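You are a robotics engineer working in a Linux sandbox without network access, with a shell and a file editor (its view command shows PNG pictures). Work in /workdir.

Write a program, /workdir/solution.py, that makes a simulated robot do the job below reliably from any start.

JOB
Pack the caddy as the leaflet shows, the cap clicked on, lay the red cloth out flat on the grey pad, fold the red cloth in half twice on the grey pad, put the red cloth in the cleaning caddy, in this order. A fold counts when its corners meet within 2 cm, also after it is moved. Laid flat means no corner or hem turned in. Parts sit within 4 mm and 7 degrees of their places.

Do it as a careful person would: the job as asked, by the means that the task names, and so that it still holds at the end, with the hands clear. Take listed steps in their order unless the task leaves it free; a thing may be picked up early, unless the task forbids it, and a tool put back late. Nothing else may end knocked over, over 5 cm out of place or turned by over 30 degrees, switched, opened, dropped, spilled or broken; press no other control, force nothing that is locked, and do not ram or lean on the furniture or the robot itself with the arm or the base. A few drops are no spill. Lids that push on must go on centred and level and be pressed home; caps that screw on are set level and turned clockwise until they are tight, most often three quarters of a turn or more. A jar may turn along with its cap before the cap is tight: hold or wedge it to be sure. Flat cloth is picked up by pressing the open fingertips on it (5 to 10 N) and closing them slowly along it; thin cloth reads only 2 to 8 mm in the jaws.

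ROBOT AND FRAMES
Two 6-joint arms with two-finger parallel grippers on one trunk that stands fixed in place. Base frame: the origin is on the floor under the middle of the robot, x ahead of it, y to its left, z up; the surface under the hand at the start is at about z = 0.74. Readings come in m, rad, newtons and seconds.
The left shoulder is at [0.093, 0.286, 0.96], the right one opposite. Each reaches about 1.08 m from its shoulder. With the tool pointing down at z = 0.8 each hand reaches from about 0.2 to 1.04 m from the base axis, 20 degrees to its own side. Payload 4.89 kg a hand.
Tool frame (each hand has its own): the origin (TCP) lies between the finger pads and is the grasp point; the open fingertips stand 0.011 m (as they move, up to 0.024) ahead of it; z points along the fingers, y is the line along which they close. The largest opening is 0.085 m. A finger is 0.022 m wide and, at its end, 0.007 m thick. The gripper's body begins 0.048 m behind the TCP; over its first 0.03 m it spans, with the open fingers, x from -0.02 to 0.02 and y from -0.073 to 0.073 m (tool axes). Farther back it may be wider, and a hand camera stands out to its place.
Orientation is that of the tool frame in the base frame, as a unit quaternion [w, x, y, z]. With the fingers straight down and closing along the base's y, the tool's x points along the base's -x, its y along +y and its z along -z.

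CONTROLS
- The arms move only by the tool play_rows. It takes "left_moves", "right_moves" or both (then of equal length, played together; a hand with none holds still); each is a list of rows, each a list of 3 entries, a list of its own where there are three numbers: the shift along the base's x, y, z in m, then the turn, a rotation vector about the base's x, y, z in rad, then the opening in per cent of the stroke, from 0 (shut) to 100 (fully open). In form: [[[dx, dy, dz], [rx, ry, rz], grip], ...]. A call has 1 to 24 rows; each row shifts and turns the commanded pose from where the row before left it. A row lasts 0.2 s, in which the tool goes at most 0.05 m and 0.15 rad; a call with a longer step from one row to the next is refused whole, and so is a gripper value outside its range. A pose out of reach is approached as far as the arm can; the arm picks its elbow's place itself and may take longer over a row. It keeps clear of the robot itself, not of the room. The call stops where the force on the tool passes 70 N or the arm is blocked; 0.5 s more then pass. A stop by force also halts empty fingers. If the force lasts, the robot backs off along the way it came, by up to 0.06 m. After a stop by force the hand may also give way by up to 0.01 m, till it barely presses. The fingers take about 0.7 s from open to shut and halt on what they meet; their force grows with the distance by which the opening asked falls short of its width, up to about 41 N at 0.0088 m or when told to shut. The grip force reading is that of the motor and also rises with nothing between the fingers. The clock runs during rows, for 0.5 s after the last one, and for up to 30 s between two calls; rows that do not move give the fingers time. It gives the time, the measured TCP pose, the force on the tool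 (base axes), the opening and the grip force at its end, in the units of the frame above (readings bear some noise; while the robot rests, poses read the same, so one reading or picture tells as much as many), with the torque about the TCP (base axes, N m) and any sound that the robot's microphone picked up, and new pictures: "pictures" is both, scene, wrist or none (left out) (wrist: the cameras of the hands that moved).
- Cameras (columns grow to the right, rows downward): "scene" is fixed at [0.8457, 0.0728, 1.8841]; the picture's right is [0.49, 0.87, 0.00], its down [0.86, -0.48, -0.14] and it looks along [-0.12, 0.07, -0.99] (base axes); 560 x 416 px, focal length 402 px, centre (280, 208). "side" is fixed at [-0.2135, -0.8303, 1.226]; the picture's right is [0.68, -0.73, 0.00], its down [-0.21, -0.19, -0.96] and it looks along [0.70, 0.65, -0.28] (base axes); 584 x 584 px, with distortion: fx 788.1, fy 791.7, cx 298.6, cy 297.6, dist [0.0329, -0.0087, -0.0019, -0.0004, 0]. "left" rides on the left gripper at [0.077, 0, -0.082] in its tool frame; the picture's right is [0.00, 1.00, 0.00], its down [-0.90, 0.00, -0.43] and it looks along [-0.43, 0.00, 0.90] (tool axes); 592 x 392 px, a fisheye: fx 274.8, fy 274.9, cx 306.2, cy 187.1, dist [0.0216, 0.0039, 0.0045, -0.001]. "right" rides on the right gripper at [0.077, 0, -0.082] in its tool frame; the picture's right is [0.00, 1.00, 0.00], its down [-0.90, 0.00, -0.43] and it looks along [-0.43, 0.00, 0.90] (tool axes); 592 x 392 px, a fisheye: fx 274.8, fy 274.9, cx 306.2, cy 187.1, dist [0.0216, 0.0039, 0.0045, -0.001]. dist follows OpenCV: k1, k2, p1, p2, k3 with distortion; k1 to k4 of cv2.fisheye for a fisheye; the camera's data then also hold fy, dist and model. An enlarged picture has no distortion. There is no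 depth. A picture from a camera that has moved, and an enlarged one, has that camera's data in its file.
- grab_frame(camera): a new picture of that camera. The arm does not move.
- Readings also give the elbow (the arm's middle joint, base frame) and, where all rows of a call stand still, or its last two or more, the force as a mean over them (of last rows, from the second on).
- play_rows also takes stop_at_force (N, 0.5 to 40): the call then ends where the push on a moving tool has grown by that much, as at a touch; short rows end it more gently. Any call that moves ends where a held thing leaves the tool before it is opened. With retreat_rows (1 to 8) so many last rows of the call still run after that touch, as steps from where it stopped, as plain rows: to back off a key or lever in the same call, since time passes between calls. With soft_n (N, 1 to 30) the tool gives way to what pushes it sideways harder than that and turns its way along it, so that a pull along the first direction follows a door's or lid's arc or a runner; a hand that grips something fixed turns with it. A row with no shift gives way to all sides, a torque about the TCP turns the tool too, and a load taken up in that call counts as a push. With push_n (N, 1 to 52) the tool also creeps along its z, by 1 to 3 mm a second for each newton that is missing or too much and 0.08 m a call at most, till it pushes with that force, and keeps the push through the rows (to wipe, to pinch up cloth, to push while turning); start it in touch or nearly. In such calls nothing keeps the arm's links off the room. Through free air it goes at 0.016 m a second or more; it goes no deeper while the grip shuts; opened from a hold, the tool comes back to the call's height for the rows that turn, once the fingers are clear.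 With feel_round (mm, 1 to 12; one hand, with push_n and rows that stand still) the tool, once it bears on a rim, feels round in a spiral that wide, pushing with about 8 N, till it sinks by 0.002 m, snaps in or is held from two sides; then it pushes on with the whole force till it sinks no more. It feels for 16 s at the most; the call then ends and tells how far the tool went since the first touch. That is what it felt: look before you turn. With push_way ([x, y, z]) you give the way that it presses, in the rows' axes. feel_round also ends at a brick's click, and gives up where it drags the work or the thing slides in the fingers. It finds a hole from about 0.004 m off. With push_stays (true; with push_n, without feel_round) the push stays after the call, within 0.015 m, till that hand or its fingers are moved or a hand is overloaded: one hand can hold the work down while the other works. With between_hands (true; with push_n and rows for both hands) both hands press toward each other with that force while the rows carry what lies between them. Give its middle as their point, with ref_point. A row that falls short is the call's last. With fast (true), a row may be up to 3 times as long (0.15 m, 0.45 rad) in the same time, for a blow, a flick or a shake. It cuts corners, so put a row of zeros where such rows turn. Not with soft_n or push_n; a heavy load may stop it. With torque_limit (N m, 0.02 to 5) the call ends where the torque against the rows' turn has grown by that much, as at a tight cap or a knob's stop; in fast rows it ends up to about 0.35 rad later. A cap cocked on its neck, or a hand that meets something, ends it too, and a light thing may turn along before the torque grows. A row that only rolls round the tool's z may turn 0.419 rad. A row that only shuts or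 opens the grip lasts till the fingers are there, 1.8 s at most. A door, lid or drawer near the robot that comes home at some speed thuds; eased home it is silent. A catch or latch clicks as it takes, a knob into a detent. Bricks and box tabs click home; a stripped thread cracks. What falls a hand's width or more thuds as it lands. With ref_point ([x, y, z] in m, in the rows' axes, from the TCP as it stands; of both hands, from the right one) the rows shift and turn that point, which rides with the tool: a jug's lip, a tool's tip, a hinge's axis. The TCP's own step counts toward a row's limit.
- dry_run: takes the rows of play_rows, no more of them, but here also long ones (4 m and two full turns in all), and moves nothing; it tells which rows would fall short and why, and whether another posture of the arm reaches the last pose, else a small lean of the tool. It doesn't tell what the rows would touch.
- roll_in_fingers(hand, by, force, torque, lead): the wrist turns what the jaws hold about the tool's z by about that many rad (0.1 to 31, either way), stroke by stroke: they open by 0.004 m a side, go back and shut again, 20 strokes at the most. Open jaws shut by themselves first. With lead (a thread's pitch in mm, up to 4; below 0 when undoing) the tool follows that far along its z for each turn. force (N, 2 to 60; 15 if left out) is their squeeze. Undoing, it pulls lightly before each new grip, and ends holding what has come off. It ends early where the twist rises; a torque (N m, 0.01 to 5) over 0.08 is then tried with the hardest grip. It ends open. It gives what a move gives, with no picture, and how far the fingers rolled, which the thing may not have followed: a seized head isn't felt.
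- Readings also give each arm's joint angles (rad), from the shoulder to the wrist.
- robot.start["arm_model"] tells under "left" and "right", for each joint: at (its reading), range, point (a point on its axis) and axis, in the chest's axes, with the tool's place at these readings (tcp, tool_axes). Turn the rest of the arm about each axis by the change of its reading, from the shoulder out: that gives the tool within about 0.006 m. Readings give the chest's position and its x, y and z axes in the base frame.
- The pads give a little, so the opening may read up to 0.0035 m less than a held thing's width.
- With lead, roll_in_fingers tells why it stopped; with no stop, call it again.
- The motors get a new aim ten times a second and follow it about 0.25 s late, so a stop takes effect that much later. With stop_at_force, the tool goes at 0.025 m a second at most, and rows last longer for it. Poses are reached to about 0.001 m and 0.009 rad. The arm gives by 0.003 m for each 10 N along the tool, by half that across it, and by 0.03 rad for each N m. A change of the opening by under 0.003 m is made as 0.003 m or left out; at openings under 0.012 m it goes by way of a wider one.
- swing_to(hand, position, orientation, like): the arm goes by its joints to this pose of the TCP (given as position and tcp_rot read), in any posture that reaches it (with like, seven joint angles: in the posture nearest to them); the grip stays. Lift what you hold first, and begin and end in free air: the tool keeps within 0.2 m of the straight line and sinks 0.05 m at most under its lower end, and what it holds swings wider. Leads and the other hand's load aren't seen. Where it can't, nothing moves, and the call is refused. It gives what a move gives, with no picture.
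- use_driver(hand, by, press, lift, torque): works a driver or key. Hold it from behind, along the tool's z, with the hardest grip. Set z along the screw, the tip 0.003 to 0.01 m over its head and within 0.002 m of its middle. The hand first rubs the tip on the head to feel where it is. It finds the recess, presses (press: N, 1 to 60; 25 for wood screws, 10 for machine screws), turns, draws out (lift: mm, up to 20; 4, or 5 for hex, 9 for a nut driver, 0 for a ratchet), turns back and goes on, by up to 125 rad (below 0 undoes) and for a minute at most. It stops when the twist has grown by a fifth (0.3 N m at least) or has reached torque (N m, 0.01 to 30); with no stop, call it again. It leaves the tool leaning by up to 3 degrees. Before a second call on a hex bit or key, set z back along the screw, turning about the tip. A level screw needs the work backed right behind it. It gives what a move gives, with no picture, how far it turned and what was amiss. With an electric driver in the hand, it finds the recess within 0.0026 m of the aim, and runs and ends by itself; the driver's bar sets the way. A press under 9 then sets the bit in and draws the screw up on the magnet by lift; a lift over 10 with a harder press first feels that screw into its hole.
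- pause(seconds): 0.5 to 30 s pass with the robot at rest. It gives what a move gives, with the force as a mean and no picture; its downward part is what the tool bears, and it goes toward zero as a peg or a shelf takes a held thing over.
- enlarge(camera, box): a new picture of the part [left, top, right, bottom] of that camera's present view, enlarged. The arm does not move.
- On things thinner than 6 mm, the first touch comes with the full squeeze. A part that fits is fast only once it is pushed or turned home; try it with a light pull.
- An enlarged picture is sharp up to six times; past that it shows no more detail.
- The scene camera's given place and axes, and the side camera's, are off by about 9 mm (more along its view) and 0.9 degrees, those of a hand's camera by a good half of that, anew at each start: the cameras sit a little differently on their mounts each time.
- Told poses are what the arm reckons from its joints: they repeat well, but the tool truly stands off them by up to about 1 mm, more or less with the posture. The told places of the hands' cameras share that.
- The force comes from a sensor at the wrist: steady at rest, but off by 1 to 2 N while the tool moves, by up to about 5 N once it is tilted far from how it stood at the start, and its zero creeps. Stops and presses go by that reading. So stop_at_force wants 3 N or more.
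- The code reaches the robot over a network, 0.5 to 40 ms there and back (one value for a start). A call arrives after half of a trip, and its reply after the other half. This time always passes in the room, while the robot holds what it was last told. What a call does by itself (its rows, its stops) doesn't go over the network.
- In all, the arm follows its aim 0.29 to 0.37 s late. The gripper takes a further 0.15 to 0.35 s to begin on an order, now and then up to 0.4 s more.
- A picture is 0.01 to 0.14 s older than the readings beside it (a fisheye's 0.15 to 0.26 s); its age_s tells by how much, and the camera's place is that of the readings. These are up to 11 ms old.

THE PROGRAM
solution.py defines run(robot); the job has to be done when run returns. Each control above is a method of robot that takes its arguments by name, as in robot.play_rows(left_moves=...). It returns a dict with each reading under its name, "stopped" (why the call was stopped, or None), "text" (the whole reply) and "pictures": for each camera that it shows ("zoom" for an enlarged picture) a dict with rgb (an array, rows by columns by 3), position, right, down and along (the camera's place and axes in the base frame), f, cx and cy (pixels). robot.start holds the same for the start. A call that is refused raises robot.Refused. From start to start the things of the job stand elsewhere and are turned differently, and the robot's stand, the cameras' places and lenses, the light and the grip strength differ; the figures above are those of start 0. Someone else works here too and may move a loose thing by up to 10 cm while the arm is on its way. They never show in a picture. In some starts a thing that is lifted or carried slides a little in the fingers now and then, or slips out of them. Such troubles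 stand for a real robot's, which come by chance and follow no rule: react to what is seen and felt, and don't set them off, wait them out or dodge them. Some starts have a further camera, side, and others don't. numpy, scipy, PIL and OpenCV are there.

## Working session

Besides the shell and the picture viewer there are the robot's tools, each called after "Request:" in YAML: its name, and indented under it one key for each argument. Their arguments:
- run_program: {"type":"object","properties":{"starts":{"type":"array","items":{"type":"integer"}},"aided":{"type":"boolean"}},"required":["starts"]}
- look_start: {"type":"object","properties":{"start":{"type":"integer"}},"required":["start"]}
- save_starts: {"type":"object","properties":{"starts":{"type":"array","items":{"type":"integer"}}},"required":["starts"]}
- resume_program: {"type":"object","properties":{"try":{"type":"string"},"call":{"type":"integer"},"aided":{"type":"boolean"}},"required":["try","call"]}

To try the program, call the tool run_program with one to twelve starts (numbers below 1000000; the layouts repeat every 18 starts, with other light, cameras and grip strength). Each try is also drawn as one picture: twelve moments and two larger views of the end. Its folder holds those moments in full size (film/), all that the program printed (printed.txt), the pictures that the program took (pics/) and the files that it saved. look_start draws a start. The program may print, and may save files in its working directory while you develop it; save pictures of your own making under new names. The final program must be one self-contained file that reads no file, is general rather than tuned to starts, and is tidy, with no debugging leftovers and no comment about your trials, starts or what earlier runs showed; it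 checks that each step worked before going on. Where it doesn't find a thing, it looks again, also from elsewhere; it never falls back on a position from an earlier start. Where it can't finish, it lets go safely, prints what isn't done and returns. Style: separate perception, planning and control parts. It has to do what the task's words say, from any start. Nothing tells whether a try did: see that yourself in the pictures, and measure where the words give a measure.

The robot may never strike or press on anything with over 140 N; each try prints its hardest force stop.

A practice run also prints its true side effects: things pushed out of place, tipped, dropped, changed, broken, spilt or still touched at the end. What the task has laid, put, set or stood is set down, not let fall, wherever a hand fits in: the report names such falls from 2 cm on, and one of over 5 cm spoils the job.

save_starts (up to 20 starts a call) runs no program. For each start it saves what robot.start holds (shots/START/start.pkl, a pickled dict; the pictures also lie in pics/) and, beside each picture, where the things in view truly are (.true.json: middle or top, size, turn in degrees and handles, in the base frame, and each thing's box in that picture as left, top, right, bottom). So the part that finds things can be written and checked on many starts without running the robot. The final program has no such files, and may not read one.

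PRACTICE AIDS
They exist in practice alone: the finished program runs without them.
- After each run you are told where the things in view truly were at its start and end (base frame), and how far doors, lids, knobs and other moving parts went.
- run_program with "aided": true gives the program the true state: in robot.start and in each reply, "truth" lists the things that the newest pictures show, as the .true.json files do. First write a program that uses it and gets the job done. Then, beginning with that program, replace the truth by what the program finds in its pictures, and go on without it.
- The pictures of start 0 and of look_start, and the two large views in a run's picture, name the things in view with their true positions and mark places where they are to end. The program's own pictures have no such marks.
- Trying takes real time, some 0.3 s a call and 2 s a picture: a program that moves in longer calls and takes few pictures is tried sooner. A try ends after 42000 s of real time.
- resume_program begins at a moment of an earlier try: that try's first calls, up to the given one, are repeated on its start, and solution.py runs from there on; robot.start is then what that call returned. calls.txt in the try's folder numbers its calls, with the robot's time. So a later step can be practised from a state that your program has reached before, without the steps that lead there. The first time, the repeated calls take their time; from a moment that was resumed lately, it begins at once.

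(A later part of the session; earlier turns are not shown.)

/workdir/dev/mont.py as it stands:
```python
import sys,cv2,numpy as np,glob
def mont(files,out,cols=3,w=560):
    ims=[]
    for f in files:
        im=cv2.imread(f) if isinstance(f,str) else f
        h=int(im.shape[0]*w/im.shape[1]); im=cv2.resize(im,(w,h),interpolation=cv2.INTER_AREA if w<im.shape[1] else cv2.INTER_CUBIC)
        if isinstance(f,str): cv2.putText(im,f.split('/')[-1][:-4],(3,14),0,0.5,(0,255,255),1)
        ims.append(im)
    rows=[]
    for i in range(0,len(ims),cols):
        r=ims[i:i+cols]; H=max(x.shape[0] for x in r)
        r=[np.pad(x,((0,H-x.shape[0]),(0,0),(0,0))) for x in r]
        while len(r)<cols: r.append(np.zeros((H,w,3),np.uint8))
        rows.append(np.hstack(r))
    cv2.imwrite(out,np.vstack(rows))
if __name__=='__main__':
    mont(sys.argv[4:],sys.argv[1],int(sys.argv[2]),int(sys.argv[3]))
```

```bash
cd /workdir/runs; for n in 1 3 8 9 10 12; do echo "=== $n"; sed -n '/CHECKPOINT flat/,$p' 031_start$n/log.txt | grep -E "PINCHED|SHOT|FOLD|STOWED|TROUBLE|press|^SHEET|PLAN|tracked" | sed -e 's/hems.*//' | cut -c1-230 | head -44; done
```

```text
=== 1
  PLAN cost 0.0 way [ 1. -0.  0.]  l [ 0.776 -0.007  0.746] yaw 1.57 lean 0.00 draw 0 -> [0.8   0.007 0.75 ] swing -0.00 lean 0.00 r [ 0.777 -0.268  0.746] yaw -1.57 lean 0.00 draw 0 -> [ 0.799 -0.255  0.75 ] swing -0.00 lean 0.00
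  press left F 6.4 off 22 z 0.7464
  press right F 7.1 off -22 z 0.7457
  PINCHED ['l gap 2.9 gf 5', 'r gap 2.9 gf 7']
  SHOT up 0.1 [[543, 25, 779], [519, 22, 775], [516, -273, 776], [535, -268, 782]] 0.923 ['l gap 2.9 gf 4', 'r gap 2.9 gf 7']
  SHOT comb 0.22 [[598, 25, 663], [573, 22, 662], [577, -274, 661], [583, -268, 665]] 0.79 ['l gap 2.9 gf 4', 'r gap 2.9 gf 7']
  SHOT down 0.5 [[668, 26, 745], [669, 22, 756], [668, -274, 754], [669, -269, 752]] 0.764 ['l gap 2.9 gf 4', 'r gap 2.9 gf 7']
SHEET 12  area 0.508 true 0.51 [[668, 26, 745], [668, 22, 756], [668, -274, 754], [669, -269, 752]] 
FOLD 1 None pairs 01 12 12 296 23 5 30 295 02 300 13 291
  PLAN cost 1.6 way [ 1. -0.  0.]  l [ 0.688 -0.124  0.746] yaw -0.00 lean 0.56 draw -0 -> [ 0.8   -0.074  0.75 ] swing -1.57 lean 0.14 r [ 0.801 -0.124  0.746] yaw 3.14 lean 0.14 draw 0 -> [ 0.799 -0.186  0.75 ] swing -1.57 lean 
  press right F 6.0 off -0 z 0.7467
  PINCHED ['r gap 3.3 gf 32']
  PINCHED ['l gap 4.8 gf 31', 'r gap 3.3 gf 31']
  PINCHED ['l gap 4.8 gf 31', 'r gap 3.3 gf 31']
  SHOT up 0.1 [[524, -37, 801], [546, -34, 815], [519, -45, 801], [521, -47, 800]] 0.946 ['l gap 4.4 gf 30', 'r gap 3.3 gf 30']
  SHOT comb 0.14 [[571, -32, 692], [591, -31, 702], [562, -32, 699], [566, -40, 693]] 0.812 ['l gap 4.4 gf 30', 'r gap 3.3 gf 31']
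  SHOT down 0.23 [[703, -29, 753], [717, -28, 746], [702, -30, 755], [700, -36, 755]] 0.792 ['l gap 4.8 gf 31', 'r gap 3.3 gf 31']
SHEET 13  area 0.255 true 0.26 [[702, -29, 754], [716, -27, 746], [701, -30, 756], [699, -35, 755]] 
FOLD 2 None pairs 01 16 12 18 23 5 30 7 02 2 13 21
  PLAN cost 0.0 way [ 0. -1.  0.]  r [ 0.799 -0.122  0.746] yaw 1.33 lean 0.08 draw 21 -> [ 0.738 -0.476  0.753] swing -1.33 lean 0.00
  press right F 9.2 off -23 z 0.7459
  PINCHED ['r gap 2.9 gf 31']
  press right F 6.5 off -25 z 0.7462
  PINCHED ['r gap 3.3 gf 31']
  SHOT ferry 0.08 [[797, -263, 797], [782, -286, 795], [811, -249, 822], [788, -254, 799]] 0.953 ['l gap 22.4 gf 0', 'r gap 3.3 gf 30']
  tracked 0.89 err [-0.7 -1.2 -0.9] yaw -0.0/-90.0
  SHOT down 0.24 [[798, -344, 763], [801, -341, 752], [812, -358, 753], [788, -343, 769]] 0.774 ['l gap 22.4 gf 0', 'r gap 3.3 gf 31']
SHEET 14  area 0.260 true 0.26 [[798, -344, 764], [801, -341, 752], [812, -358, 752], [788, -343, 769]] 
  SHOT stowed 0.26 [[798, -344, 764], [801, -341, 752], [812, -358, 752], [788, -343, 769]] 0.769 ['l gap 22.4 gf 0', 'r gap 42.0 gf 0']
STOWED pairs 01 13 12 20 23 33 30 11 02 23 13 21
=== 3
  PLAN cost 0.1 way [ 0. -1. -0.]  l [ 0.647 -0.037  0.746] yaw 0.02 lean 0.00 draw 0 -> [ 0.65  -0.081  0.75 ] swing -0.02 lean 0.00 r [ 0.91  -0.032  0.746] yaw 0.02 lean 0.09 draw 0 -> [ 0.913 -0.08   0.75 ] swing -0.02 lean 0.
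  press left F 8.0 off 3 z 0.7464
  press right F 7.0 off -24 z 0.7464
  PINCHED ['l gap 2.8 gf 8', 'r gap 2.8 gf 5']
  SHOT up 0.1 [[938, 259, 807], [928, 259, 795], [639, 278, 776], [648, 279, 776]] 0.935 ['l gap 2.8 gf 8', 'r gap 2.8 gf 5']
  SHOT comb 0.22 [[934, 162, 741], [925, 160, 741], [634, 167, 745], [640, 175, 747]] 0.873 ['l gap 2.8 gf 8', 'r gap 2.8 gf 5']
  SHOT down 0.5 [[931, 54, 746], [923, 53, 745], [631, 50, 748], [637, 51, 753]] 0.763 ['l gap 2.8 gf 8', 'r gap 2.8 gf 5']
SHEET 7  area 0.509 true 0.51 [[931, 54, 746], [923, 53, 745], [631, 50, 748], [637, 51, 753]] 
FOLD 1 None pairs 01 8 12 292 23 8 30 294 02 300 13 286
  PLAN cost 0.0 way [1. 0. 0.]  l [0.782 0.03  0.746] yaw -1.57 lean 0.56 draw 0 -> [0.8   0.026 0.75 ] swing 0.00 lean 0.14 r [ 0.782 -0.08   0.746] yaw 1.57 lean 0.14 draw 0 -> [ 0.8   -0.085  0.75 ] swing 0.00 lean 0.14
  press right F 7.5 off 20 z 0.7469
  PINCHED ['r gap 3.2 gf 34']
  PINCHED ['l gap 4.4 gf 33', 'r gap 3.2 gf 34']
  PINCHED ['l gap 4.4 gf 34', 'r gap 3.2 gf 34']
  SHOT up 0.08 [[536, 63, 806], [536, 57, 799], [521, 56, 798], [518, 54, 805]] 0.946 ['l gap 4.4 gf 34', 'r gap 3.2 gf 34']
  SHOT comb 0.14 [[582, 67, 700], [580, 62, 696], [569, 62, 695], [566, 61, 705]] 0.812 ['l gap 3.9 gf 34', 'r gap 3.2 gf 34']
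  SHOT down 0.23 [[702, 67, 745], [696, 62, 747], [693, 63, 751], [701, 62, 757]] 0.787 ['l gap 5.3 gf 34', 'r gap 3.2 gf 34']
SHEET 8  area 0.275 true 0.28 [[700, 68, 745], [694, 62, 747], [692, 63, 753], [724, 77, 752]] 
FOLD 2 its sides measure [150, 158, 169, 149] mm pairs 01 9 12 6 23 35 30 27 02 12 13 34
  PLAN cost 0.0 way [ 0. -1.  0.]  r [ 0.8   -0.021  0.746] yaw 1.34 lean 0.08 draw 21 -> [ 0.742 -0.375  0.754] swing -1.34 lean 0.00
  press right F 7.3 off -12 z 0.7460
  PINCHED ['r gap 2.8 gf 34']
  press right F 7.1 off -11 z 0.7460
  PINCHED ['r gap 2.8 gf 34']
  press right F 5.5 off -42 z 0.7462
  PINCHED ['r gap 2.8 gf 34']
TROUBLE afresh the fingers did not catch the cloth
SHEET 9  area 0.262 true 0.27 [[686, 61, 745], [681, 54, 747], [679, 55, 753], [718, 68, 752]] 
  PLAN cost 0.5 way [-1. -0. -0.]  l [0.811 0.023 0.746] yaw 2.98 lean 0.18 draw 2 -> [0.628 0.071 0.746] swing 1.64 lean 0.18 r [0.719 0.024 0.746] yaw 0.25 lean 0.27 draw -6 -> [ 0.633 -0.021  0.746] swing 1.64 lean 0.18
  press left F 6.9 off -2 z 0.7497
  press right F 6.8 off -7 z 0.7502
  PINCHED ['l gap 4.8 gf 34', 'r gap 4.4 gf 34']
SHEET 11  area 0.241 true 0.24 [[680, 77, 745], [623, -47, 745], [609, -64, 754], [596, -23, 746]] 
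  PLAN cost 0.6 way [-1. -0. -0.] FLIP l [0.708 0.068 0.746] yaw -1.59 lean 0.18 draw -0 -> [0.626 0.068 0.746] swing 0.05 lean 0.18 r [ 0.707 -0.019  0.746] yaw 1.67 lean 0.27 draw -3 -> [ 0.629 -0.019  0.746] swing 0.05 lean 0.2
  press left F 7.8 off -36 z 0.7501
  press right F 6.4 off 26 z 0.7506
  PINCHED ['l gap 2.8 gf 33', 'r gap 5.5 gf 24']
SHEET 13  area 0.209 true 0.21 [[724, 20, 745], [706, -40, 756], [689, -53, 745], [644, -7, 745]] 
  PLAN cost 1.2 way [0. 0. 0.]  l [0.715 0.026 0.746] yaw 4.59 lean 0.00 draw 0 -> [0.715 0.026 0.746] swing 0.00 lean 0.00
  press left F 7.5 off -46 z 0.7477
  PINCHED ['l gap 3.2 gf 11']
SHEET 14  area 0.265 true 0.27 [[723, 235, 745], [822, 69, 770], [757, 13, 748], [843, 105, 751]] 
  PLAN cost 2.4 way [-1. -0. -0.]  l [0.75  0.245 0.742] yaw 0.03 lean 0.00 draw -21 -> [0.652 0.058 0.746] swing -0.03 lean 0.00 r [0.753 0.067 0.742] yaw 0.11 lean 0.00 draw 21 -> [ 0.649 -0.12   0.746] swing -0.03 lean 0.00
=== 8
  PLAN cost 0.0 way [1. 0. 0.]  l [0.779 0.099 0.746] yaw 1.56 lean 0.00 draw -0 -> [0.8   0.108 0.75 ] swing 0.01 lean 0.00 r [ 0.776 -0.161  0.746] yaw -1.58 lean 0.00 draw -0 -> [ 0.8   -0.152  0.75 ] swing 0.01 lean 0.00
  press left F 7.4 off 3 z 0.7469
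  press right F 7.0 off -20 z 0.7460
  PINCHED ['l gap 2.9 gf 4', 'r gap 2.9 gf 7']
  SHOT up 0.09 [[530, 121, 778], [539, 119, 775], [544, -170, 781], [519, -166, 775]] 0.923 ['l gap 2.9 gf 4', 'r gap 2.9 gf 7']
  SHOT comb 0.24 [[583, 121, 667], [589, 119, 662], [590, -171, 669], [571, -168, 666]] 0.79 ['l gap 2.9 gf 3', 'r gap 2.9 gf 6']
  SHOT down 0.5 [[670, 121, 753], [666, 120, 745], [670, -172, 745], [666, -169, 748]] 0.763 ['l gap 2.9 gf 3', 'r gap 2.9 gf 6']
SHEET 7  area 0.508 true 0.51 [[670, 121, 753], [666, 120, 745], [670, -172, 745], [666, -168, 748]] 
FOLD 1 None pairs 01 9 12 292 23 6 30 289 02 293 13 288
  PLAN cost 1.6 way [1. 0. 0.]  l [ 0.697 -0.023  0.746] yaw 0.00 lean 0.56 draw 0 -> [0.8  0.02 0.75] swing -1.57 lean 0.14 r [ 0.801 -0.023  0.746] yaw 3.14 lean 0.14 draw 0 -> [ 0.8   -0.084  0.75 ] swing -1.57 lean 0.14
  press right F 6.7 off -1 z 0.7473
  PINCHED ['r gap 3.2 gf 34']
  PINCHED ['l gap 4.4 gf 34', 'r gap 3.2 gf 34']
  PINCHED ['l gap 4.4 gf 34', 'r gap 3.2 gf 34']
  SHOT up 0.08 [[527, 51, 807], [518, 53, 800], [516, 57, 803], [502, 54, 813]] 0.946 ['l gap 4.0 gf 34', 'r gap 3.2 gf 34']
  SHOT comb 0.13 [[580, 67, 705], [575, 64, 696], [574, 65, 699], [567, 67, 712]] 0.81 ['l gap 4.0 gf 33', 'r gap 3.2 gf 34']
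  SHOT down 0.22 [[710, 68, 746], [701, 65, 746], [703, 66, 747], [712, 70, 753]] 0.787 ['l gap 4.0 gf 33', 'r gap 3.6 gf 34']
SHEET 8  area 0.269 true 0.27 [[709, 69, 746], [699, 65, 746], [702, 67, 747], [728, 81, 753]] 
FOLD 2 its sides measure [149, 155, 167, 147] mm pairs 01 11 12 4 23 30 30 24 02 7 13 34
  PLAN cost 0.2 way [1. 0. 0.]  r [ 0.802 -0.019  0.746] yaw 1.32 lean 0.08 draw 21 -> [ 0.759 -0.345  0.754] swing 0.25 lean 0.00
  press right F 6.6 off 6 z 0.7463
  PINCHED ['r gap 2.9 gf 34']
  press right F 7.6 off 9 z 0.7462
  PINCHED ['r gap 2.9 gf 34']
  press right F 5.9 off -4 z 0.7465
  PINCHED ['r gap 2.9 gf 34']
TROUBLE afresh the fingers did not catch the cloth
SHEET 9  area 0.257 true 0.26 [[694, 65, 746], [685, 60, 747], [688, 62, 747], [722, 73, 753]] 
  PLAN cost 0.4 way [-1. -0. -0.]  l [0.811 0.026 0.746] yaw 3.01 lean 0.09 draw 0 -> [0.626 0.074 0.746] swing 1.70 lean 0.18 r [0.713 0.028 0.746] yaw 0.53 lean 0.27 draw -13 -> [ 0.636 -0.023  0.746] swing 1.70 lean 0.09
  press left F 6.7 off -2 z 0.7494
  press right F 6.8 off -11 z 0.7503
  PINCHED ['l gap 6.8 gf 6', 'r gap 4.0 gf 10']
SHEET 11  area 0.249 true 0.25 [[733, 84, 745], [617, -58, 745], [607, -60, 745], [590, -19, 752]] 
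  PLAN cost 0.6 way [-1. -0. -0.]  l [0.639 0.063 0.746] yaw 4.46 lean 0.18 draw 5 -> [0.63  0.067 0.746] swing 0.03 lean 0.18 r [ 0.637 -0.021  0.746] yaw -4.47 lean 0.27 draw -6 -> [ 0.631 -0.017  0.746] swing 0.03 lean 0.27
  press left F 6.5 off 16 z 0.7504
  press right F 6.6 off 18 z 0.7502
  PINCHED ['l gap 6.5 gf 16', 'r gap 3.6 gf 34']
=== 9
  PLAN cost 0.1 way [ 0. -1. -0.]  l [ 0.644 -0.037  0.746] yaw 0.02 lean 0.00 draw 0 -> [ 0.647 -0.08   0.75 ] swing -0.02 lean 0.00 r [ 0.908 -0.032  0.746] yaw 0.02 lean 0.09 draw -0 -> [ 0.911 -0.08   0.75 ] swing -0.02 lean 0
  press left F 7.3 off 31 z 0.7459
  press right F 7.4 off -3 z 0.7464
  PINCHED ['l gap 2.3 gf 21', 'r gap 2.3 gf 20']
  SHOT up 0.09 [[939, 274, 802], [933, 267, 795], [641, 269, 779], [645, 281, 775]] 0.934 ['l gap 2.3 gf 21', 'r gap 2.3 gf 20']
  SHOT comb 0.22 [[932, 164, 743], [927, 158, 741], [634, 164, 741], [637, 173, 741]] 0.872 ['l gap 2.3 gf 21', 'r gap 2.3 gf 21']
  SHOT down 0.5 [[929, 52, 748], [925, 50, 745], [631, 51, 745], [632, 53, 750]] 0.763 ['l gap 2.3 gf 21', 'r gap 2.3 gf 21']
SHEET 7  area 0.511 true 0.52 [[928, 52, 748], [925, 51, 745], [631, 51, 745], [632, 53, 750]] 
FOLD 1 None pairs 01 4 12 294 23 5 30 296 02 297 13 293
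  PLAN cost 0.0 way [1. 0. 0.]  l [0.78  0.03  0.746] yaw -1.57 lean 0.56 draw -0 -> [0.799 0.026 0.75 ] swing 0.00 lean 0.14 r [ 0.78  -0.082  0.746] yaw 1.57 lean 0.14 draw 0 -> [ 0.799 -0.085  0.75 ] swing 0.00 lean 0.14
  press right F 6.8 off 3 z 0.7473
  PINCHED ['r gap 4.3 gf 5']
  PINCHED ['l gap 4.9 gf 21', 'r gap 4.3 gf 4']
  PINCHED ['l gap 4.9 gf 20', 'r gap 4.3 gf 5']
  SHOT up 0.07 [[538, 58, 800], [526, 56, 792], [524, 55, 792], [514, 60, 800]] 0.94 ['l gap 4.9 gf 21', 'r gap 4.3 gf 5']
  SHOT comb 0.13 [[584, 64, 685], [578, 60, 680], [576, 59, 680], [567, 64, 691]] 0.806 ['l gap 4.3 gf 21', 'r gap 4.3 gf 5']
  SHOT down 0.24 [[691, 65, 745], [686, 61, 745], [685, 60, 747], [692, 63, 755]] 0.781 ['l gap 5.2 gf 21', 'r gap 4.3 gf 5']
SHEET 8  area 0.259 true 0.26 [[694, 66, 745], [689, 63, 745], [687, 62, 746], [694, 65, 754]] 
FOLD 2 None pairs 01 6 12 2 23 11 30 9 02 8 13 10
  PLAN cost 0.2 way [1. 0. 0.]  r [ 0.794 -0.023  0.746] yaw 1.40 lean 0.08 draw 21 -> [ 0.752 -0.348  0.754] swing 0.18 lean 0.00
  press right F 8.0 off -9 z 0.7464
  PINCHED ['r gap 10.4 gf 21']
  SHOT ferry 0.14 [[551, -295, 794], [596, -358, 702], [477, -357, 710], [525, -303, 806]] 0.95 ['l gap 21.6 gf 0', 'r gap 10.1 gf 20']
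  tracked 0.88 err [-0.5 -1.6 -0.6] yaw 0.6/-90.0
  SHOT down 0.3 [[620, -289, 785], [594, -311, 683], [551, -398, 714], [630, -309, 790]] 0.791 ['l gap 21.6 gf 0', 'r gap 9.5 gf 19']
SHEET 9  area 0.217 true 0.3 [[620, -289, 786], [594, -310, 683], [552, -398, 710], [630, -309, 790]] 
  SHOT stowed 0.3 [[620, -289, 786], [594, -310, 683], [552, -398, 710], [630, -309, 790]] 0.791 ['l gap 21.6 gf 0', 'r gap 23.6 gf 0']
STOWED pairs 01 108 12 101 23 143 30 23 02 149 13 113
TROUBLE afresh the cloth does not lie inside the tray
SHEET 10  area 0.217 true 0.3 [[620, -289, 786], [594, -310, 683], [552, -398, 710], [630, -309, 790]] 
  PLAN cost 2.4 way [0. 0. 0.]  l [ 0.618 -0.313  0.784] yaw -0.85 lean 0.09 draw 0 -> [ 0.618 -0.313  0.784] swing 0.00 lean 0.09
  press left F 6.5 off 21 z 0.7741
  PINCHED ['l gap 3.2 gf 21']
SHEET 11  area 0.204 true 0.21 [[703, 236, 753], [716, 172, 743], [724, 54, 746], [731, 254, 746]] 
  PLAN cost 2.4 way [-1. -0. -0.]  l [0.734 0.224 0.746] yaw 1.49 lean 0.00 draw -4 -> [0.652 0.061 0.746] swing -0.11 lean 0.00 r [0.761 0.055 0.746] yaw 2.58 lean 0.00 draw -16 -> [ 0.66  -0.11   0.746] swing -0.11 lean 0.00
  press left F 5.8 off -4 z 0.7439
  press right F 6.8 off -18 z 0.7487
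  PINCHED ['l gap 4.9 gf 21', 'r gap 4.0 gf 21']
SHEET 13  area 0.293 true 0.31 [[634, 117, 745], [743, 29, 745], [633, -98, 747], [645, 111, 748]] 
  PLAN cost 2.4 way [-1. -0. -0.] FLIP l [0.731 0.064 0.746] yaw -1.03 lean 0.00 draw -18 -> [0.634 0.065 0.746] swing 0.50 lean 0.00 r [ 0.657 -0.107  0.746] yaw -0.39 lean 0.00 draw 21 -> [ 0.652 -0.12   0.746] swing 0.50 lean 0
  press left F 6.8 off -20 z 0.7462
  press right F 7.2 off 21 z 0.7491
  PINCHED ['l gap 2.3 gf 21', 'r gap 4.9 gf 13']
SHEET 15  area 0.675 true 0.68 [[747, 122, 745], [870, -127, 749], [627, -148, 745], [705, 63, 745]] 
=== 10
  PLAN cost 0.0 way [1. 0. 0.]  l [0.778 0.15  0.745] yaw 1.57 lean 0.00 draw -0 -> [0.799 0.159 0.749] swing 0.00 lean 0.00 r [ 0.778 -0.113  0.745] yaw -1.57 lean 0.00 draw 0 -> [ 0.8   -0.104  0.749] swing 0.00 lean 0.00
  press left F 7.6 off 13 z 0.7460
  press right F 6.7 off -3 z 0.7456
  PINCHED ['l gap 2.9 gf 5', 'r gap 2.9 gf 10']
  SHOT up 0.1 [[532, 175, 777], [534, -120, 780], [530, -122, 778], [527, 173, 775]] 0.923 ['l gap 2.9 gf 5', 'r gap 2.9 gf 10']
  SHOT comb 0.23 [[588, 175, 659], [586, -121, 664], [582, -124, 664], [583, 173, 660]] 0.79 ['l gap 2.3 gf 44', 'r gap 2.9 gf 10']
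  SHOT down 0.51 [[666, 175, 745], [669, -122, 747], [670, -122, 755], [667, 174, 747]] 0.764 ['l gap 2.3 gf 44', 'r gap 2.9 gf 10']
SHEET 9  area 0.509 true 0.53 [[666, 175, 745], [669, -122, 747], [670, -122, 754], [667, 174, 747]] 
FOLD 1 None pairs 01 297 12 7 23 296 30 2 02 297 13 296
  PLAN cost 1.6 way [1. 0. 0.]  l [0.801 0.027 0.745] yaw -3.13 lean 0.14 draw 0 -> [0.799 0.09  0.749] swing 1.57 lean 0.14 r [0.69  0.026 0.745] yaw 0.01 lean 0.56 draw 0 -> [ 0.8   -0.022  0.749] swing 1.57 lean 0.14
  press left F 6.9 off 6 z 0.7474
  PINCHED ['l gap 3.9 gf 14']
  PINCHED ['l gap 3.9 gf 15', 'r gap 2.1 gf 44']
  PINCHED ['l gap 3.9 gf 15', 'r gap 2.1 gf 44']
TROUBLE afresh the fingers did not catch both layers
SHEET 10  area 0.206 true 0.22 [[717, 165, 745], [714, 131, 746], [696, 112, 745], [722, 194, 741]] 
  PLAN cost 4.6 way [-1. -0. -0.] FLIP l [0.718 0.262 0.741] yaw -1.05 lean 0.27 draw 2 -> [0.627 0.118 0.745] swing -0.63 lean 0.27 r [0.75  0.191 0.741] yaw 1.39 lean 0.18 draw 15 -> [0.611 0.042 0.745] swing -0.63 lean 0.18
  press left F 6.4 off -43 z 0.7473
  press right F 6.8 off 6 z 0.7497
  PINCHED ['l gap 6.8 gf 18', 'r gap 3.1 gf 7']
SHEET 12  area 0.162 true 0.18 [[667, 46, 745], [643, 8, 745], [610, 5, 747], [678, 85, 745]] 
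  PLAN cost 1.2 way [0. 0. 0.]  l [0.616 0.028 0.745] yaw 2.30 lean 0.00 draw 0 -> [0.616 0.028 0.745] swing 0.00 lean 0.00
  press left F 7.5 off -11 z 0.7478
  PINCHED ['l gap 2.9 gf 5']
SHEET 13  area 0.306 true 0.31 [[801, 38, 748], [827, 161, 764], [759, 197, 760], [758, 73, 748]] 
  PLAN cost 5.2 way [-1. -0. -0.] FLIP l [0.745 0.249 0.745] yaw -0.98 lean 0.27 draw -0 -> [0.624 0.11  0.745] swing -0.57 lean 0.27 r [0.767 0.19  0.745] yaw 1.43 lean 0.36 draw 14 -> [0.611 0.048 0.745] swing -0.57 lean 0.36
  press left F 6.5 off -27 z 0.7459
  press right F 6.3 off -15 z 0.7500
  PINCHED ['l gap 4.4 gf 9', 'r gap 3.9 gf 43']
SHEET 15  area 0.176 true 0.22 [[640, -85, 745], [623, 9, 772], [598, 61, 774], [612, -12, 747]] 
  PLAN cost 1.2 way [0. 0. 0.]  l [ 0.623 -0.06   0.745] yaw 3.31 lean 0.00 draw 0 -> [ 0.623 -0.06   0.745] swing 0.00 lean 0.00
=== 12
  PLAN cost 0.0 way [ 1. -0.  0.]  l [0.775 0.095 0.746] yaw 1.58 lean 0.00 draw -0 -> [0.8   0.109 0.75 ] swing -0.01 lean 0.00 r [ 0.778 -0.166  0.746] yaw -1.56 lean 0.00 draw 0 -> [ 0.8   -0.152  0.75 ] swing -0.01 lean 0.00
  press left F 8.6 off 16 z 0.7452
  press right F 6.9 off -13 z 0.7465
  PINCHED ['l gap 2.8 gf 11', 'r gap 2.4 gf 12']
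  SHOT up 0.1 [[524, -172, 777], [528, -170, 778], [528, 127, 780], [528, 124, 776]] 0.924 ['l gap 2.8 gf 11', 'r gap 2.4 gf 11']
  SHOT comb 0.24 [[575, -171, 666], [581, -168, 664], [576, 128, 669], [575, 126, 667]] 0.791 ['l gap 2.8 gf 12', 'r gap 2.4 gf 11']
  SHOT down 0.5 [[667, -172, 746], [666, -170, 745], [669, 128, 751], [668, 125, 752]] 0.764 ['l gap 2.8 gf 11', 'r gap 2.4 gf 12']
SHEET 12  area 0.504 true 0.51 [[667, -172, 746], [666, -170, 745], [669, 128, 751], [668, 125, 752]] 
FOLD 1 None pairs 01 2 12 298 23 3 30 297 02 300 13 295
  PLAN cost 1.6 way [ 1. -0.  0.]  l [ 0.799 -0.022  0.746] yaw -3.13 lean 0.14 draw -0 -> [0.8  0.04 0.75] swing 1.56 lean 0.14 r [ 0.688 -0.023  0.746] yaw 0.01 lean 0.56 draw 0 -> [ 0.8  -0.07  0.75] swing 1.56 lean 0.14
  press left F 7.9 off 2 z 0.7464
  PINCHED ['l gap 2.8 gf 5']
  press left F 6.3 off -16 z 0.7467
  PINCHED ['l gap 2.8 gf 44']
  press left F 6.6 off -10 z 0.7470
  PINCHED ['l gap 3.2 gf 44']
  PINCHED ['l gap 3.2 gf 44', 'r gap 4.0 gf 26']
  PINCHED ['l gap 3.2 gf 44', 'r gap 4.0 gf 26']
  SHOT up 0.08 [[549, -77, 829], [545, -72, 827], [528, -77, 827], [527, -79, 840]] 0.974 ['l gap 3.2 gf 44', 'r gap 3.6 gf 44']
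  SHOT comb 0.15 [[580, -81, 721], [574, -78, 723], [569, -83, 727], [575, -85, 737]] 0.835 ['l gap 3.2 gf 44', 'r gap 3.6 gf 45']
  SHOT down 0.2 [[723, -81, 746], [722, -78, 747], [722, -84, 754], [728, -84, 754]] 0.808 ['l gap 3.2 gf 44', 'r gap 4.0 gf 44']
SHEET 13  area 0.248 true 0.26 [[724, -68, 746], [724, -65, 749], [723, -68, 757], [731, -71, 756]] 
FOLD 2 None pairs 01 4 12 9 23 9 30 13 02 11 13 12
  PLAN cost 0.0 way [-0. -1.  0.]  r [ 0.845 -0.016  0.746] yaw 1.46 lean 0.12 draw 21 -> [ 0.74  -0.373  0.753] swing -1.46 lean 0.00
  press right F 6.6 off -9 z 0.7475
```

```bash
cd /workdir; tail -32 runs/031_start5/log.txt | cut -c1-250; grep -n "PINCHED\|HUNG" runs/031_start5/log.txt | cut -c1-220; python3 dev/mont.py v/a.png 6 320 runs/031_start5/sheet*.png; ls runs/031_start5/film
```

```text
  press right F 7.4 off 47 z 0.7475
    t654.7 13  l [ 0.8163 -0.0056  0.7704] gap 2.4 gf 41 F [ 1.4 -0.7  5.1] r [ 0.6688 -0.0685  0.7715] gap 6.4 gf 30 F [ 0.9 -2.4  6.5]  
    t656.2 4  l [ 0.8152 -0.0048  0.785 ] gap 2.4 gf 40 F [ 0.6 -0.9 -0.2] r [ 0.668  -0.0682  0.7865] gap 3.3 gf 16 F [ 0.3 -0.6 -1. ]  
  PINCHED ['l gap 2.4 gf 40', 'r gap 3.3 gf 16']
    t661.5 21  l [ 0.9909 -0.0032  1.1048] gap 2.4 gf 40 F [ 0.  -1.   0.3] r [ 0.9886 -0.1691  1.1057] gap 2.9 gf 16 F [ 0.4 -0.3 -0.8]  
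    t668.4 53 {'stop_at_force': 3.0} l [0.9936 0.054  1.1057] gap 2.4 gf 40 F [ 0.3 -2.   0.5] r [ 0.9881 -0.2254  1.1068] gap 3.3 gf 16 F [-0.1  0.8 -0.8]  
    t670.8 53 {'stop_at_force': 3.0} l [0.9947 0.0714 1.1059] gap 2.4 gf 41 F [ 0.4 -2.9 -0.1] r [ 0.9878 -0.2428  1.1072] gap 2.9 gf 15 F [ 0.4  2.2 -0.2] STOP stopped in row 10 (left hand): the force on the tool changed by as much as was asked; the
  HUNG span 0.306 l gap 2.4 gf 41 corner3 in tool [ 5.  6. 10.] r gap 2.9 gf 15 corner1 in tool [ -4. -12.  18.] [array([ 0.4, -2.9, -0.1]), array([ 0.4,  2.2, -0.2])]
    t676.4 24  l [0.6984 0.0679 0.7809] gap 2.4 gf 40 F [-0.1 -2.8  0.2] r [ 0.6873 -0.2384  0.7806] gap 2.9 gf 16 F [0.5 1.8 0. ]  
  extent False
    t677.4 2  l [0.699  0.0693 0.7703] gap 2.4 gf 41 F [-0.3 -2.7  1. ] r [ 0.6882 -0.2365  0.7712] gap 2.9 gf 15 F [0.2 1.4 1.9]  
    t679.6 8  l [0.7024 0.0895 0.7677] gap 42.0 gf 0 F [-0.4 -1.9  1.3] r [ 0.6976 -0.2435  0.7683] gap 42.5 gf 2 F [-0.6  0.9  5.2]  
    t680.4 1  l [0.7026 0.0898 0.8064] gap 41.6 gf 0 F [ 0.2 -0.4 -0.9] r [ 0.6977 -0.2441  0.8054] gap 42.0 gf 0 F [ 0.8 -0.5 -0.5]  
    t683.5 12  r [ 0.4495 -0.4998  1.05  ] gap 42.0 gf 0 F [ 0.5 -0.3 -0.1]  
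    t687.3 15  l [0.4494 0.5003 1.05  ] gap 41.6 gf 0 F [-0.3 -0.9  0. ]  
overview caddy err [-0.7 -1.3 -0.3] yaw -0.1/-90.0 heap None
overview caddy err [-0.8 -1.3 -0.2] yaw -0.1/-90.0 heap None
overview caddy err [-0.8 -1.3 -0.2] yaw -0.1/-90.0 heap None
TROUBLE afresh the cloth is not to be seen
overview caddy err [-0.8 -1.2 -0.3] yaw -0.1/-90.0 heap None
overview caddy err [-0.8 -1.2 -0.2] yaw -0.1/-90.0 heap None
overview caddy err [-0.7 -1.3 -0.2] yaw -0.1/-90.0 heap None
TROUBLE afresh the cloth is not to be seen
overview caddy err [-0.8 -1.2 -0.2] yaw -0.1/-90.0 heap None
overview caddy err [-0.8 -1.2 -0.2] yaw -0.1/-90.0 heap None
overview caddy err [-0.7 -1.3 -0.4] yaw -0.1/-90.0 heap None
TROUBLE afresh the cloth is not to be seen
overview caddy err [-0.7 -1.2 -0.4] yaw -0.1/-90.0 heap None
overview caddy err [-0.8 -1.2 -0.3] yaw -0.1/-90.0 heap None
overview caddy err [-0.8 -1.3 -0.1] yaw -0.1/-90.0 heap None
TROUBLE afresh the cloth is not to be seen
GIVING UP the cloth does not come out right
233:  PINCHED ['l gap 0.0 gf 34', 'r gap 2.4 gf 41']
240:  PINCHED ['l gap 0.0 gf 33', 'r gap 2.4 gf 41']
247:  PINCHED ['l gap 0.0 gf 24', 'r gap 2.4 gf 41']
271:  PINCHED ['l gap 2.4 gf 41', 'r gap 4.4 gf 5']
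274:  HUNG span 0.272 l gap 2.4 gf 40 corner0 in tool [-12.  24.  -2.] r gap 4.8 gf 7 corner2 in tool [32.  2.  0.] [array([ 0.2, -2.8,  0.3]), array([ 0.6,  1.8, -1. ])]
296:  PINCHED ['l gap 2.4 gf 41', 'r gap 2.4 gf 41']
299:  HUNG span 0.209 l gap 2.4 gf 41 corner0 in tool [52. -3. 39.] r gap 2.4 gf 41 corner1 in tool [10. -8. 12.] [array([-0.1, -1.1, -0.4]), array([0.3, 0.9, 0.1])]
321:  PINCHED ['l gap 3.3 gf 41', 'r gap 2.4 gf 41']
324:  HUNG span 0.105 l gap 3.3 gf 41 corner0 in tool [ 86. -51.  70.] r gap 2.4 gf 41 corner1 in tool [31. -5. -9.] [array([ 0.7, -2.6,  0.1]), array([ 0.1,  1.8, -0.6])]
347:  PINCHED ['l gap 4.8 gf 7', 'r gap 3.3 gf 41']
350:  HUNG span 0.064 l gap 4.8 gf 7 corner1 in tool [-110.  -15.   32.] r gap 3.3 gf 41 corner1 in tool [ 47.   0. -12.] [array([ 0.3, -1.7,  0.6]), array([-0.4,  1. , -0.7])]
372:  PINCHED ['l gap 2.4 gf 40', 'r gap 3.3 gf 16']
376:  HUNG span 0.306 l gap 2.4 gf 41 corner3 in tool [ 5.  6. 10.] r gap 2.9 gf 15 corner1 in tool [ -4. -12.  18.] [array([ 0.4, -2.9, -0.1]), array([ 0.4,  2.2, -0.2])]
00_0s.png
01_49s.png
02_104s.png
03_166s.png
04_253s.png
05_367s.png
06_464s.png
07_574s.png
08_688s.png
09_690s.png
10_693s.png
11_695s.png
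```

View /workdir/v/a.png

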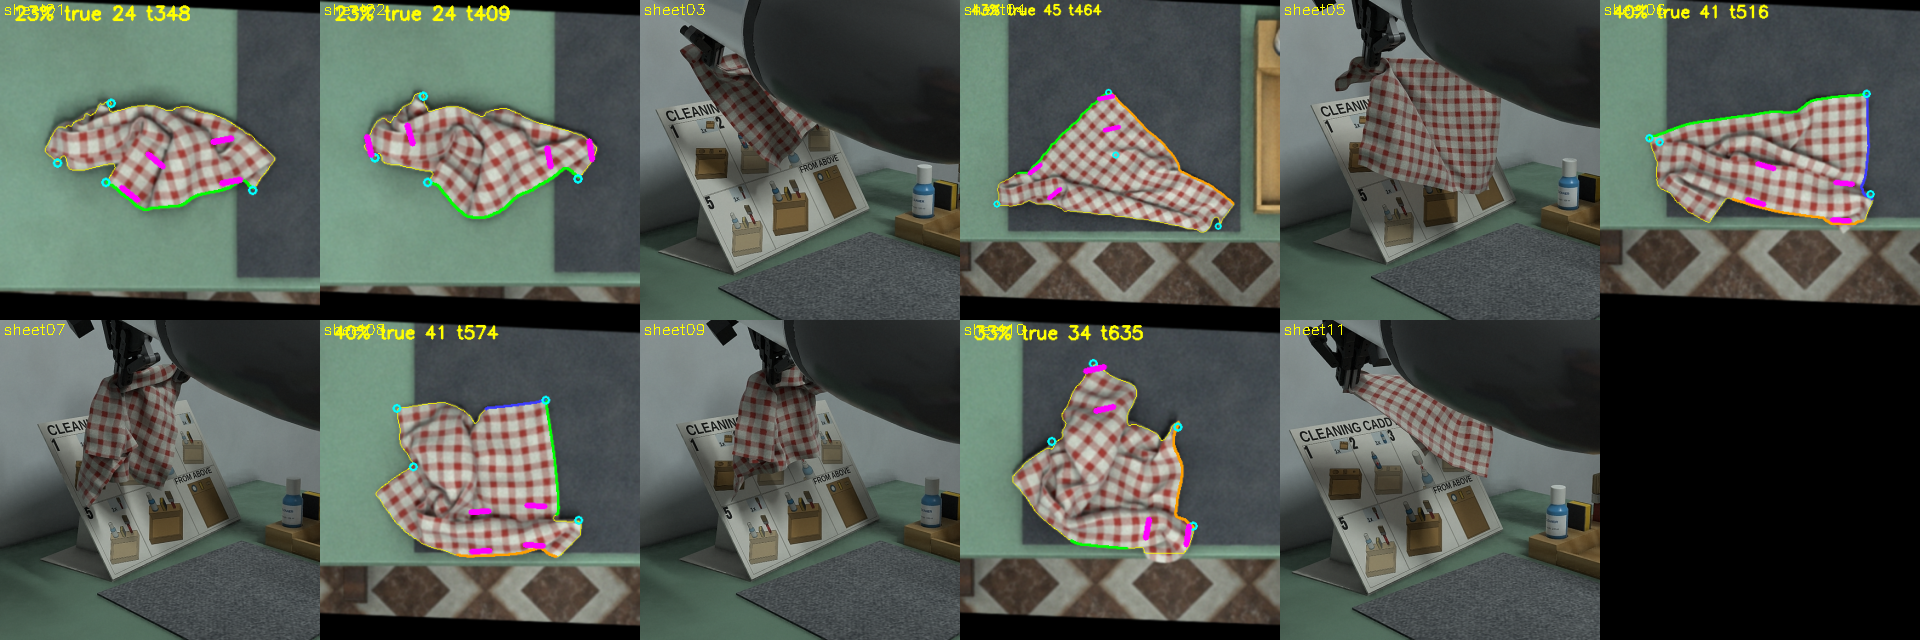

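```bash
cd /workdir; ls runs/031_start5/pics | tail -20; tail -22 runs/031_start5/calls.txt | cut -c1-200; python3 dev/mont.py v/a.png 3 640 runs/031_start5/film/07_574s.png runs/031_start5/film/08_688s.png runs/031_start5/sheet11.png
```

```text
418_scene.json
418_scene.png
419_zoom.json
419_zoom.png
420_scene.json
420_scene.png
421_zoom.json
421_zoom.png
422_scene.json
422_scene.png
423_zoom.json
423_zoom.png
424_scene.json
424_scene.png
425_zoom.json
425_zoom.png
426_scene.json
426_scene.png
427_zoom.json
427_zoom.png
365 688.8 s grab_frame
366 689.3 s enlarge
367 689.4 s grab_frame
368 689.7 s enlarge
369 689.8 s grab_frame
370 690.3 s enlarge
371 690.4 s grab_frame
372 690.9 s enlarge
373 691.0 s grab_frame
374 691.5 s enlarge
375 691.6 s grab_frame
376 692.1 s enlarge
377 692.2 s grab_frame
378 692.7 s enlarge
379 692.7 s grab_frame
380 693.2 s enlarge
381 693.2 s grab_frame
382 693.8 s enlarge
383 693.9 s grab_frame
384 694.3 s enlarge
385 694.4 s grab_frame
386 695.0 s enlarge
```

View /workdir/v/a.png

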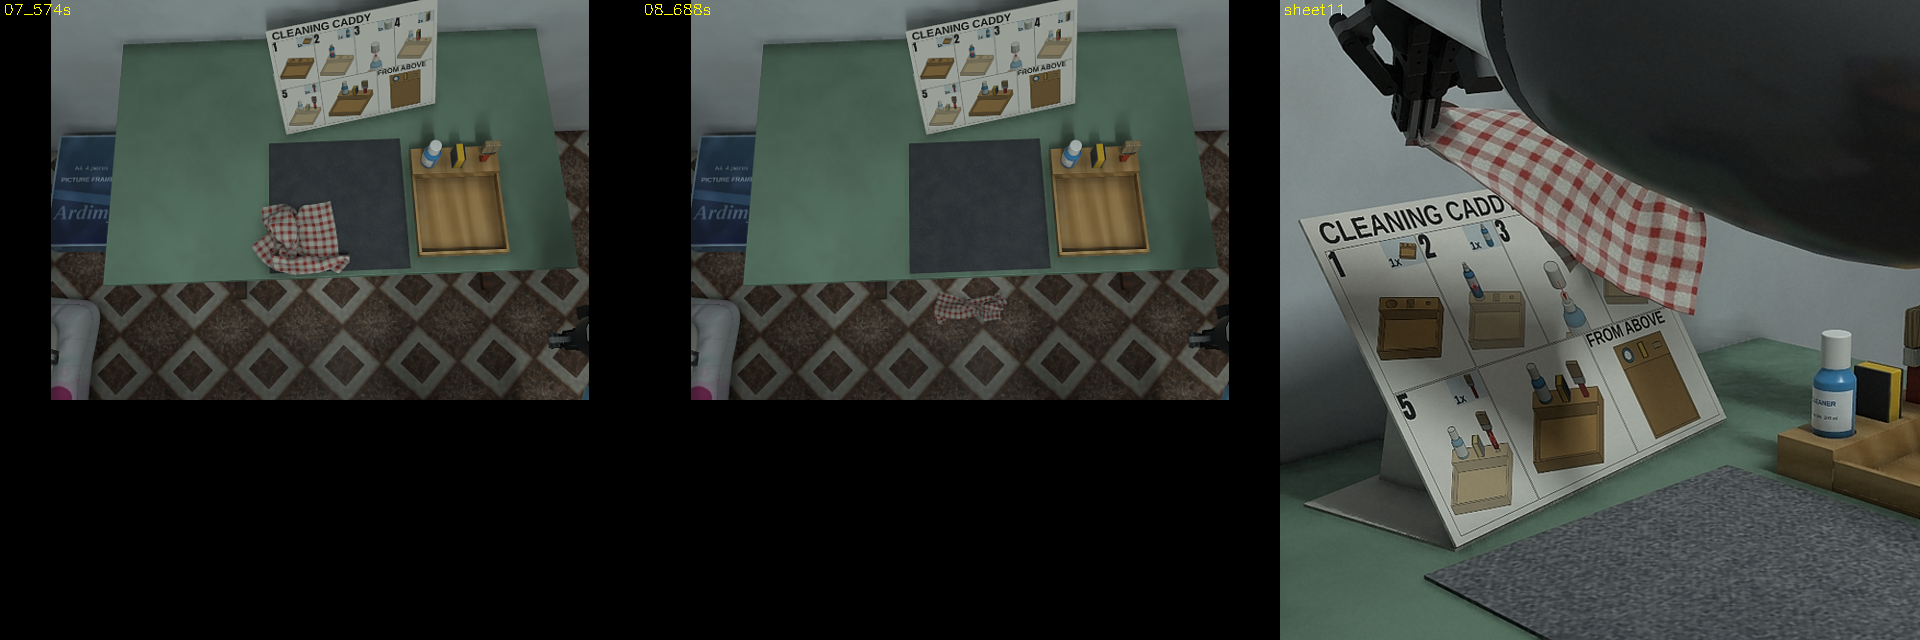

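```bash
cd /workdir; python3 dev/mont.py v/a.png 6 320 runs/031_start2/sheet*.png; python3 dev/mont.py v/b.png 6 320 runs/031_start6/sheet*.png;  python3 dev/mont.py v/c.png 6 320 runs/031_start13/sheet*.png; for n in 2 6 13; do echo == $n; grep  "PINCHED\|HUNG" runs/031_start$n/log.txt | sed 's/\[array.*//' | cut -c1-150; done
```

```text
== 2
  PINCHED ['l gap 3.5 gf 41', 'r gap 3.8 gf 11']
  HUNG span 0.204 l gap 3.5 gf 41 corner0 in tool [14. 13. 17.] r gap 4.5 gf 12 corner2 in tool [29. -7.  5.] 
  PINCHED ['l gap 3.5 gf 41', 'r gap 3.8 gf 11']
  HUNG span 0.281 l gap 3.5 gf 40 corner0 in tool [6. 1. 3.] r gap 3.8 gf 11 corner2 in tool [25. -4.  1.] 
  PINCHED ['l gap 3.8 gf 11', 'r gap 1.9 gf 41']
  HUNG span 0.161 l gap 3.8 gf 11 corner0 in tool [ 36. -14.  -9.] r gap 1.9 gf 41 corner1 in tool [ 25. -15.  10.] 
  PINCHED ['l gap 3.8 gf 12', 'r gap 2.6 gf 10']
  HUNG span 0.234 l gap 3.5 gf 10 corner0 in tool [-2. 12. 11.] r gap 2.6 gf 10 corner2 in tool [ 4. -3. 12.] 
  PINCHED ['l gap 2.6 gf 8', 'r gap 2.6 gf 4']
  HUNG span 0.142 l gap 2.6 gf 8 corner3 in tool [-25.  15.   7.] r gap 2.6 gf 4 corner0 in tool [-13.  61.  71.] 
  PINCHED ['l gap 4.5 gf 41']
  PINCHED ['l gap 3.5 gf 41', 'r gap 2.9 gf 41']
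  HUNG span 0.225 l gap 3.5 gf 41 corner1 in tool [-12.   1. -25.] r gap 2.9 gf 41 corner0 in tool [ 1. -0. -6.] 
  PINCHED ['l gap 1.9 gf 41', 'r gap 2.9 gf 5']
  HUNG span 0.235 l gap 1.9 gf 41 corner2 in tool [-31. -11.  10.] r gap 2.9 gf 5 corner3 in tool [11. -8. 25.] 
== 6
  PINCHED ['l gap 2.1 gf 42', 'r gap 4.4 gf 9']
  HUNG span 0.137 l gap 2.1 gf 41 corner3 in tool [ 22. -14.  16.] r gap 4.4 gf 9 corner2 in tool [ 21.   3. -31.] 
  PINCHED ['l gap 2.1 gf 42', 'r gap 2.1 gf 42']
  HUNG span 0.124 l gap 2.1 gf 42 corner0 in tool [27. -6. 15.] r gap 2.1 gf 42 corner3 in tool [-27.  52.  65.] 
  PINCHED ['l gap 3.7 gf 42', 'r gap 3.2 gf 42']
  HUNG span 0.135 l gap 3.7 gf 42 corner3 in tool [24. -4. 36.] r gap 3.2 gf 42 corner2 in tool [79. 38. 29.] 
  PINCHED ['l gap 2.1 gf 42', 'r gap 2.3 gf 42']
  HUNG span 0.117 l gap 2.1 gf 42 corner0 in tool [ 28. -13.   7.] r gap 2.1 gf 42 corner3 in tool [-16.   8.  22.] 
  PINCHED ['l gap 2.1 gf 42']
  PINCHED ['l gap 2.1 gf 41', 'r gap 2.3 gf 5']
  HUNG span 0.099 l gap 2.1 gf 42 corner0 in tool [ 46. -29.   2.] r gap 2.3 gf 5 corner3 in tool [53. 46. 36.] 
  PINCHED ['l gap 4.8 gf 6', 'r gap 2.1 gf 42']
  HUNG span 0.208 l gap 4.8 gf 5 corner1 in tool [ 2.  6. 20.] r gap 2.1 gf 42 corner0 in tool [29. 12. -5.] 
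  PINCHED ['l gap 3.2 gf 9', 'r gap 2.8 gf 7']
  HUNG span 0.223 l gap 2.8 gf 8 corner2 in tool [ 24.  11. -10.] r gap 2.8 gf 7 corner3 in tool [-22.  12.  15.] 
== 13
  PINCHED ['l gap 2.9 gf 7', 'r gap 4.1 gf 8']
  HUNG span 0.187 l gap 2.9 gf 8 corner3 in tool [  3. -20.  10.] r gap 4.1 gf 8 corner2 in tool [-5.  7. 18.] 
  PINCHED ['l gap 2.4 gf 7', 'r gap 4.1 gf 31']
  HUNG span 0.172 l gap 2.4 gf 7 corner0 in tool [26. 16.  4.] r gap 4.1 gf 30 corner1 in tool [-15. -12.   4.] 
  PINCHED ['l gap 2.4 gf 8', 'r gap 4.1 gf 31']
  HUNG span 0.183 l gap 2.4 gf 7 corner3 in tool [-34.  -8.  12.] r gap 4.1 gf 30 corner2 in tool [-15.  -1.   7.] 
  PINCHED ['l gap 4.3 gf 31', 'r gap 10.1 gf 26']
  HUNG span 0.132 l gap 4.3 gf 31 corner2 in tool [ -3.  -2. -28.] r gap 2.9 gf 3 corner1 in tool [52.  8. 15.] 
  PINCHED ['l gap 3.6 gf 31']
  PINCHED ['l gap 3.1 gf 6', 'r gap 2.9 gf 13']
  HUNG span 0.103 l gap 2.9 gf 6 corner0 in tool [-25.  -4.  76.] r gap 2.9 gf 14 corner1 in tool [  9.  -0. -16.] 
  PINCHED ['l gap 3.1 gf 6', 'r gap 2.4 gf 7']
  HUNG span 0.065 l gap 3.1 gf 6 corner3 in tool [-26.  11.  -7.] r gap 2.4 gf 7 corner3 in tool [-85.   7.  43.] 
  PINCHED ['l gap 0.7 gf 0', 'r gap 2.9 gf 7']
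  PINCHED ['l gap 3.1 gf 4', 'r gap 2.9 gf 7']
  HUNG span 0.193 l gap 3.6 gf 5 corner3 in tool [34. -2. 55.] r gap 2.9 gf 7 corner2 in tool [-31. -34.  42.] 
```

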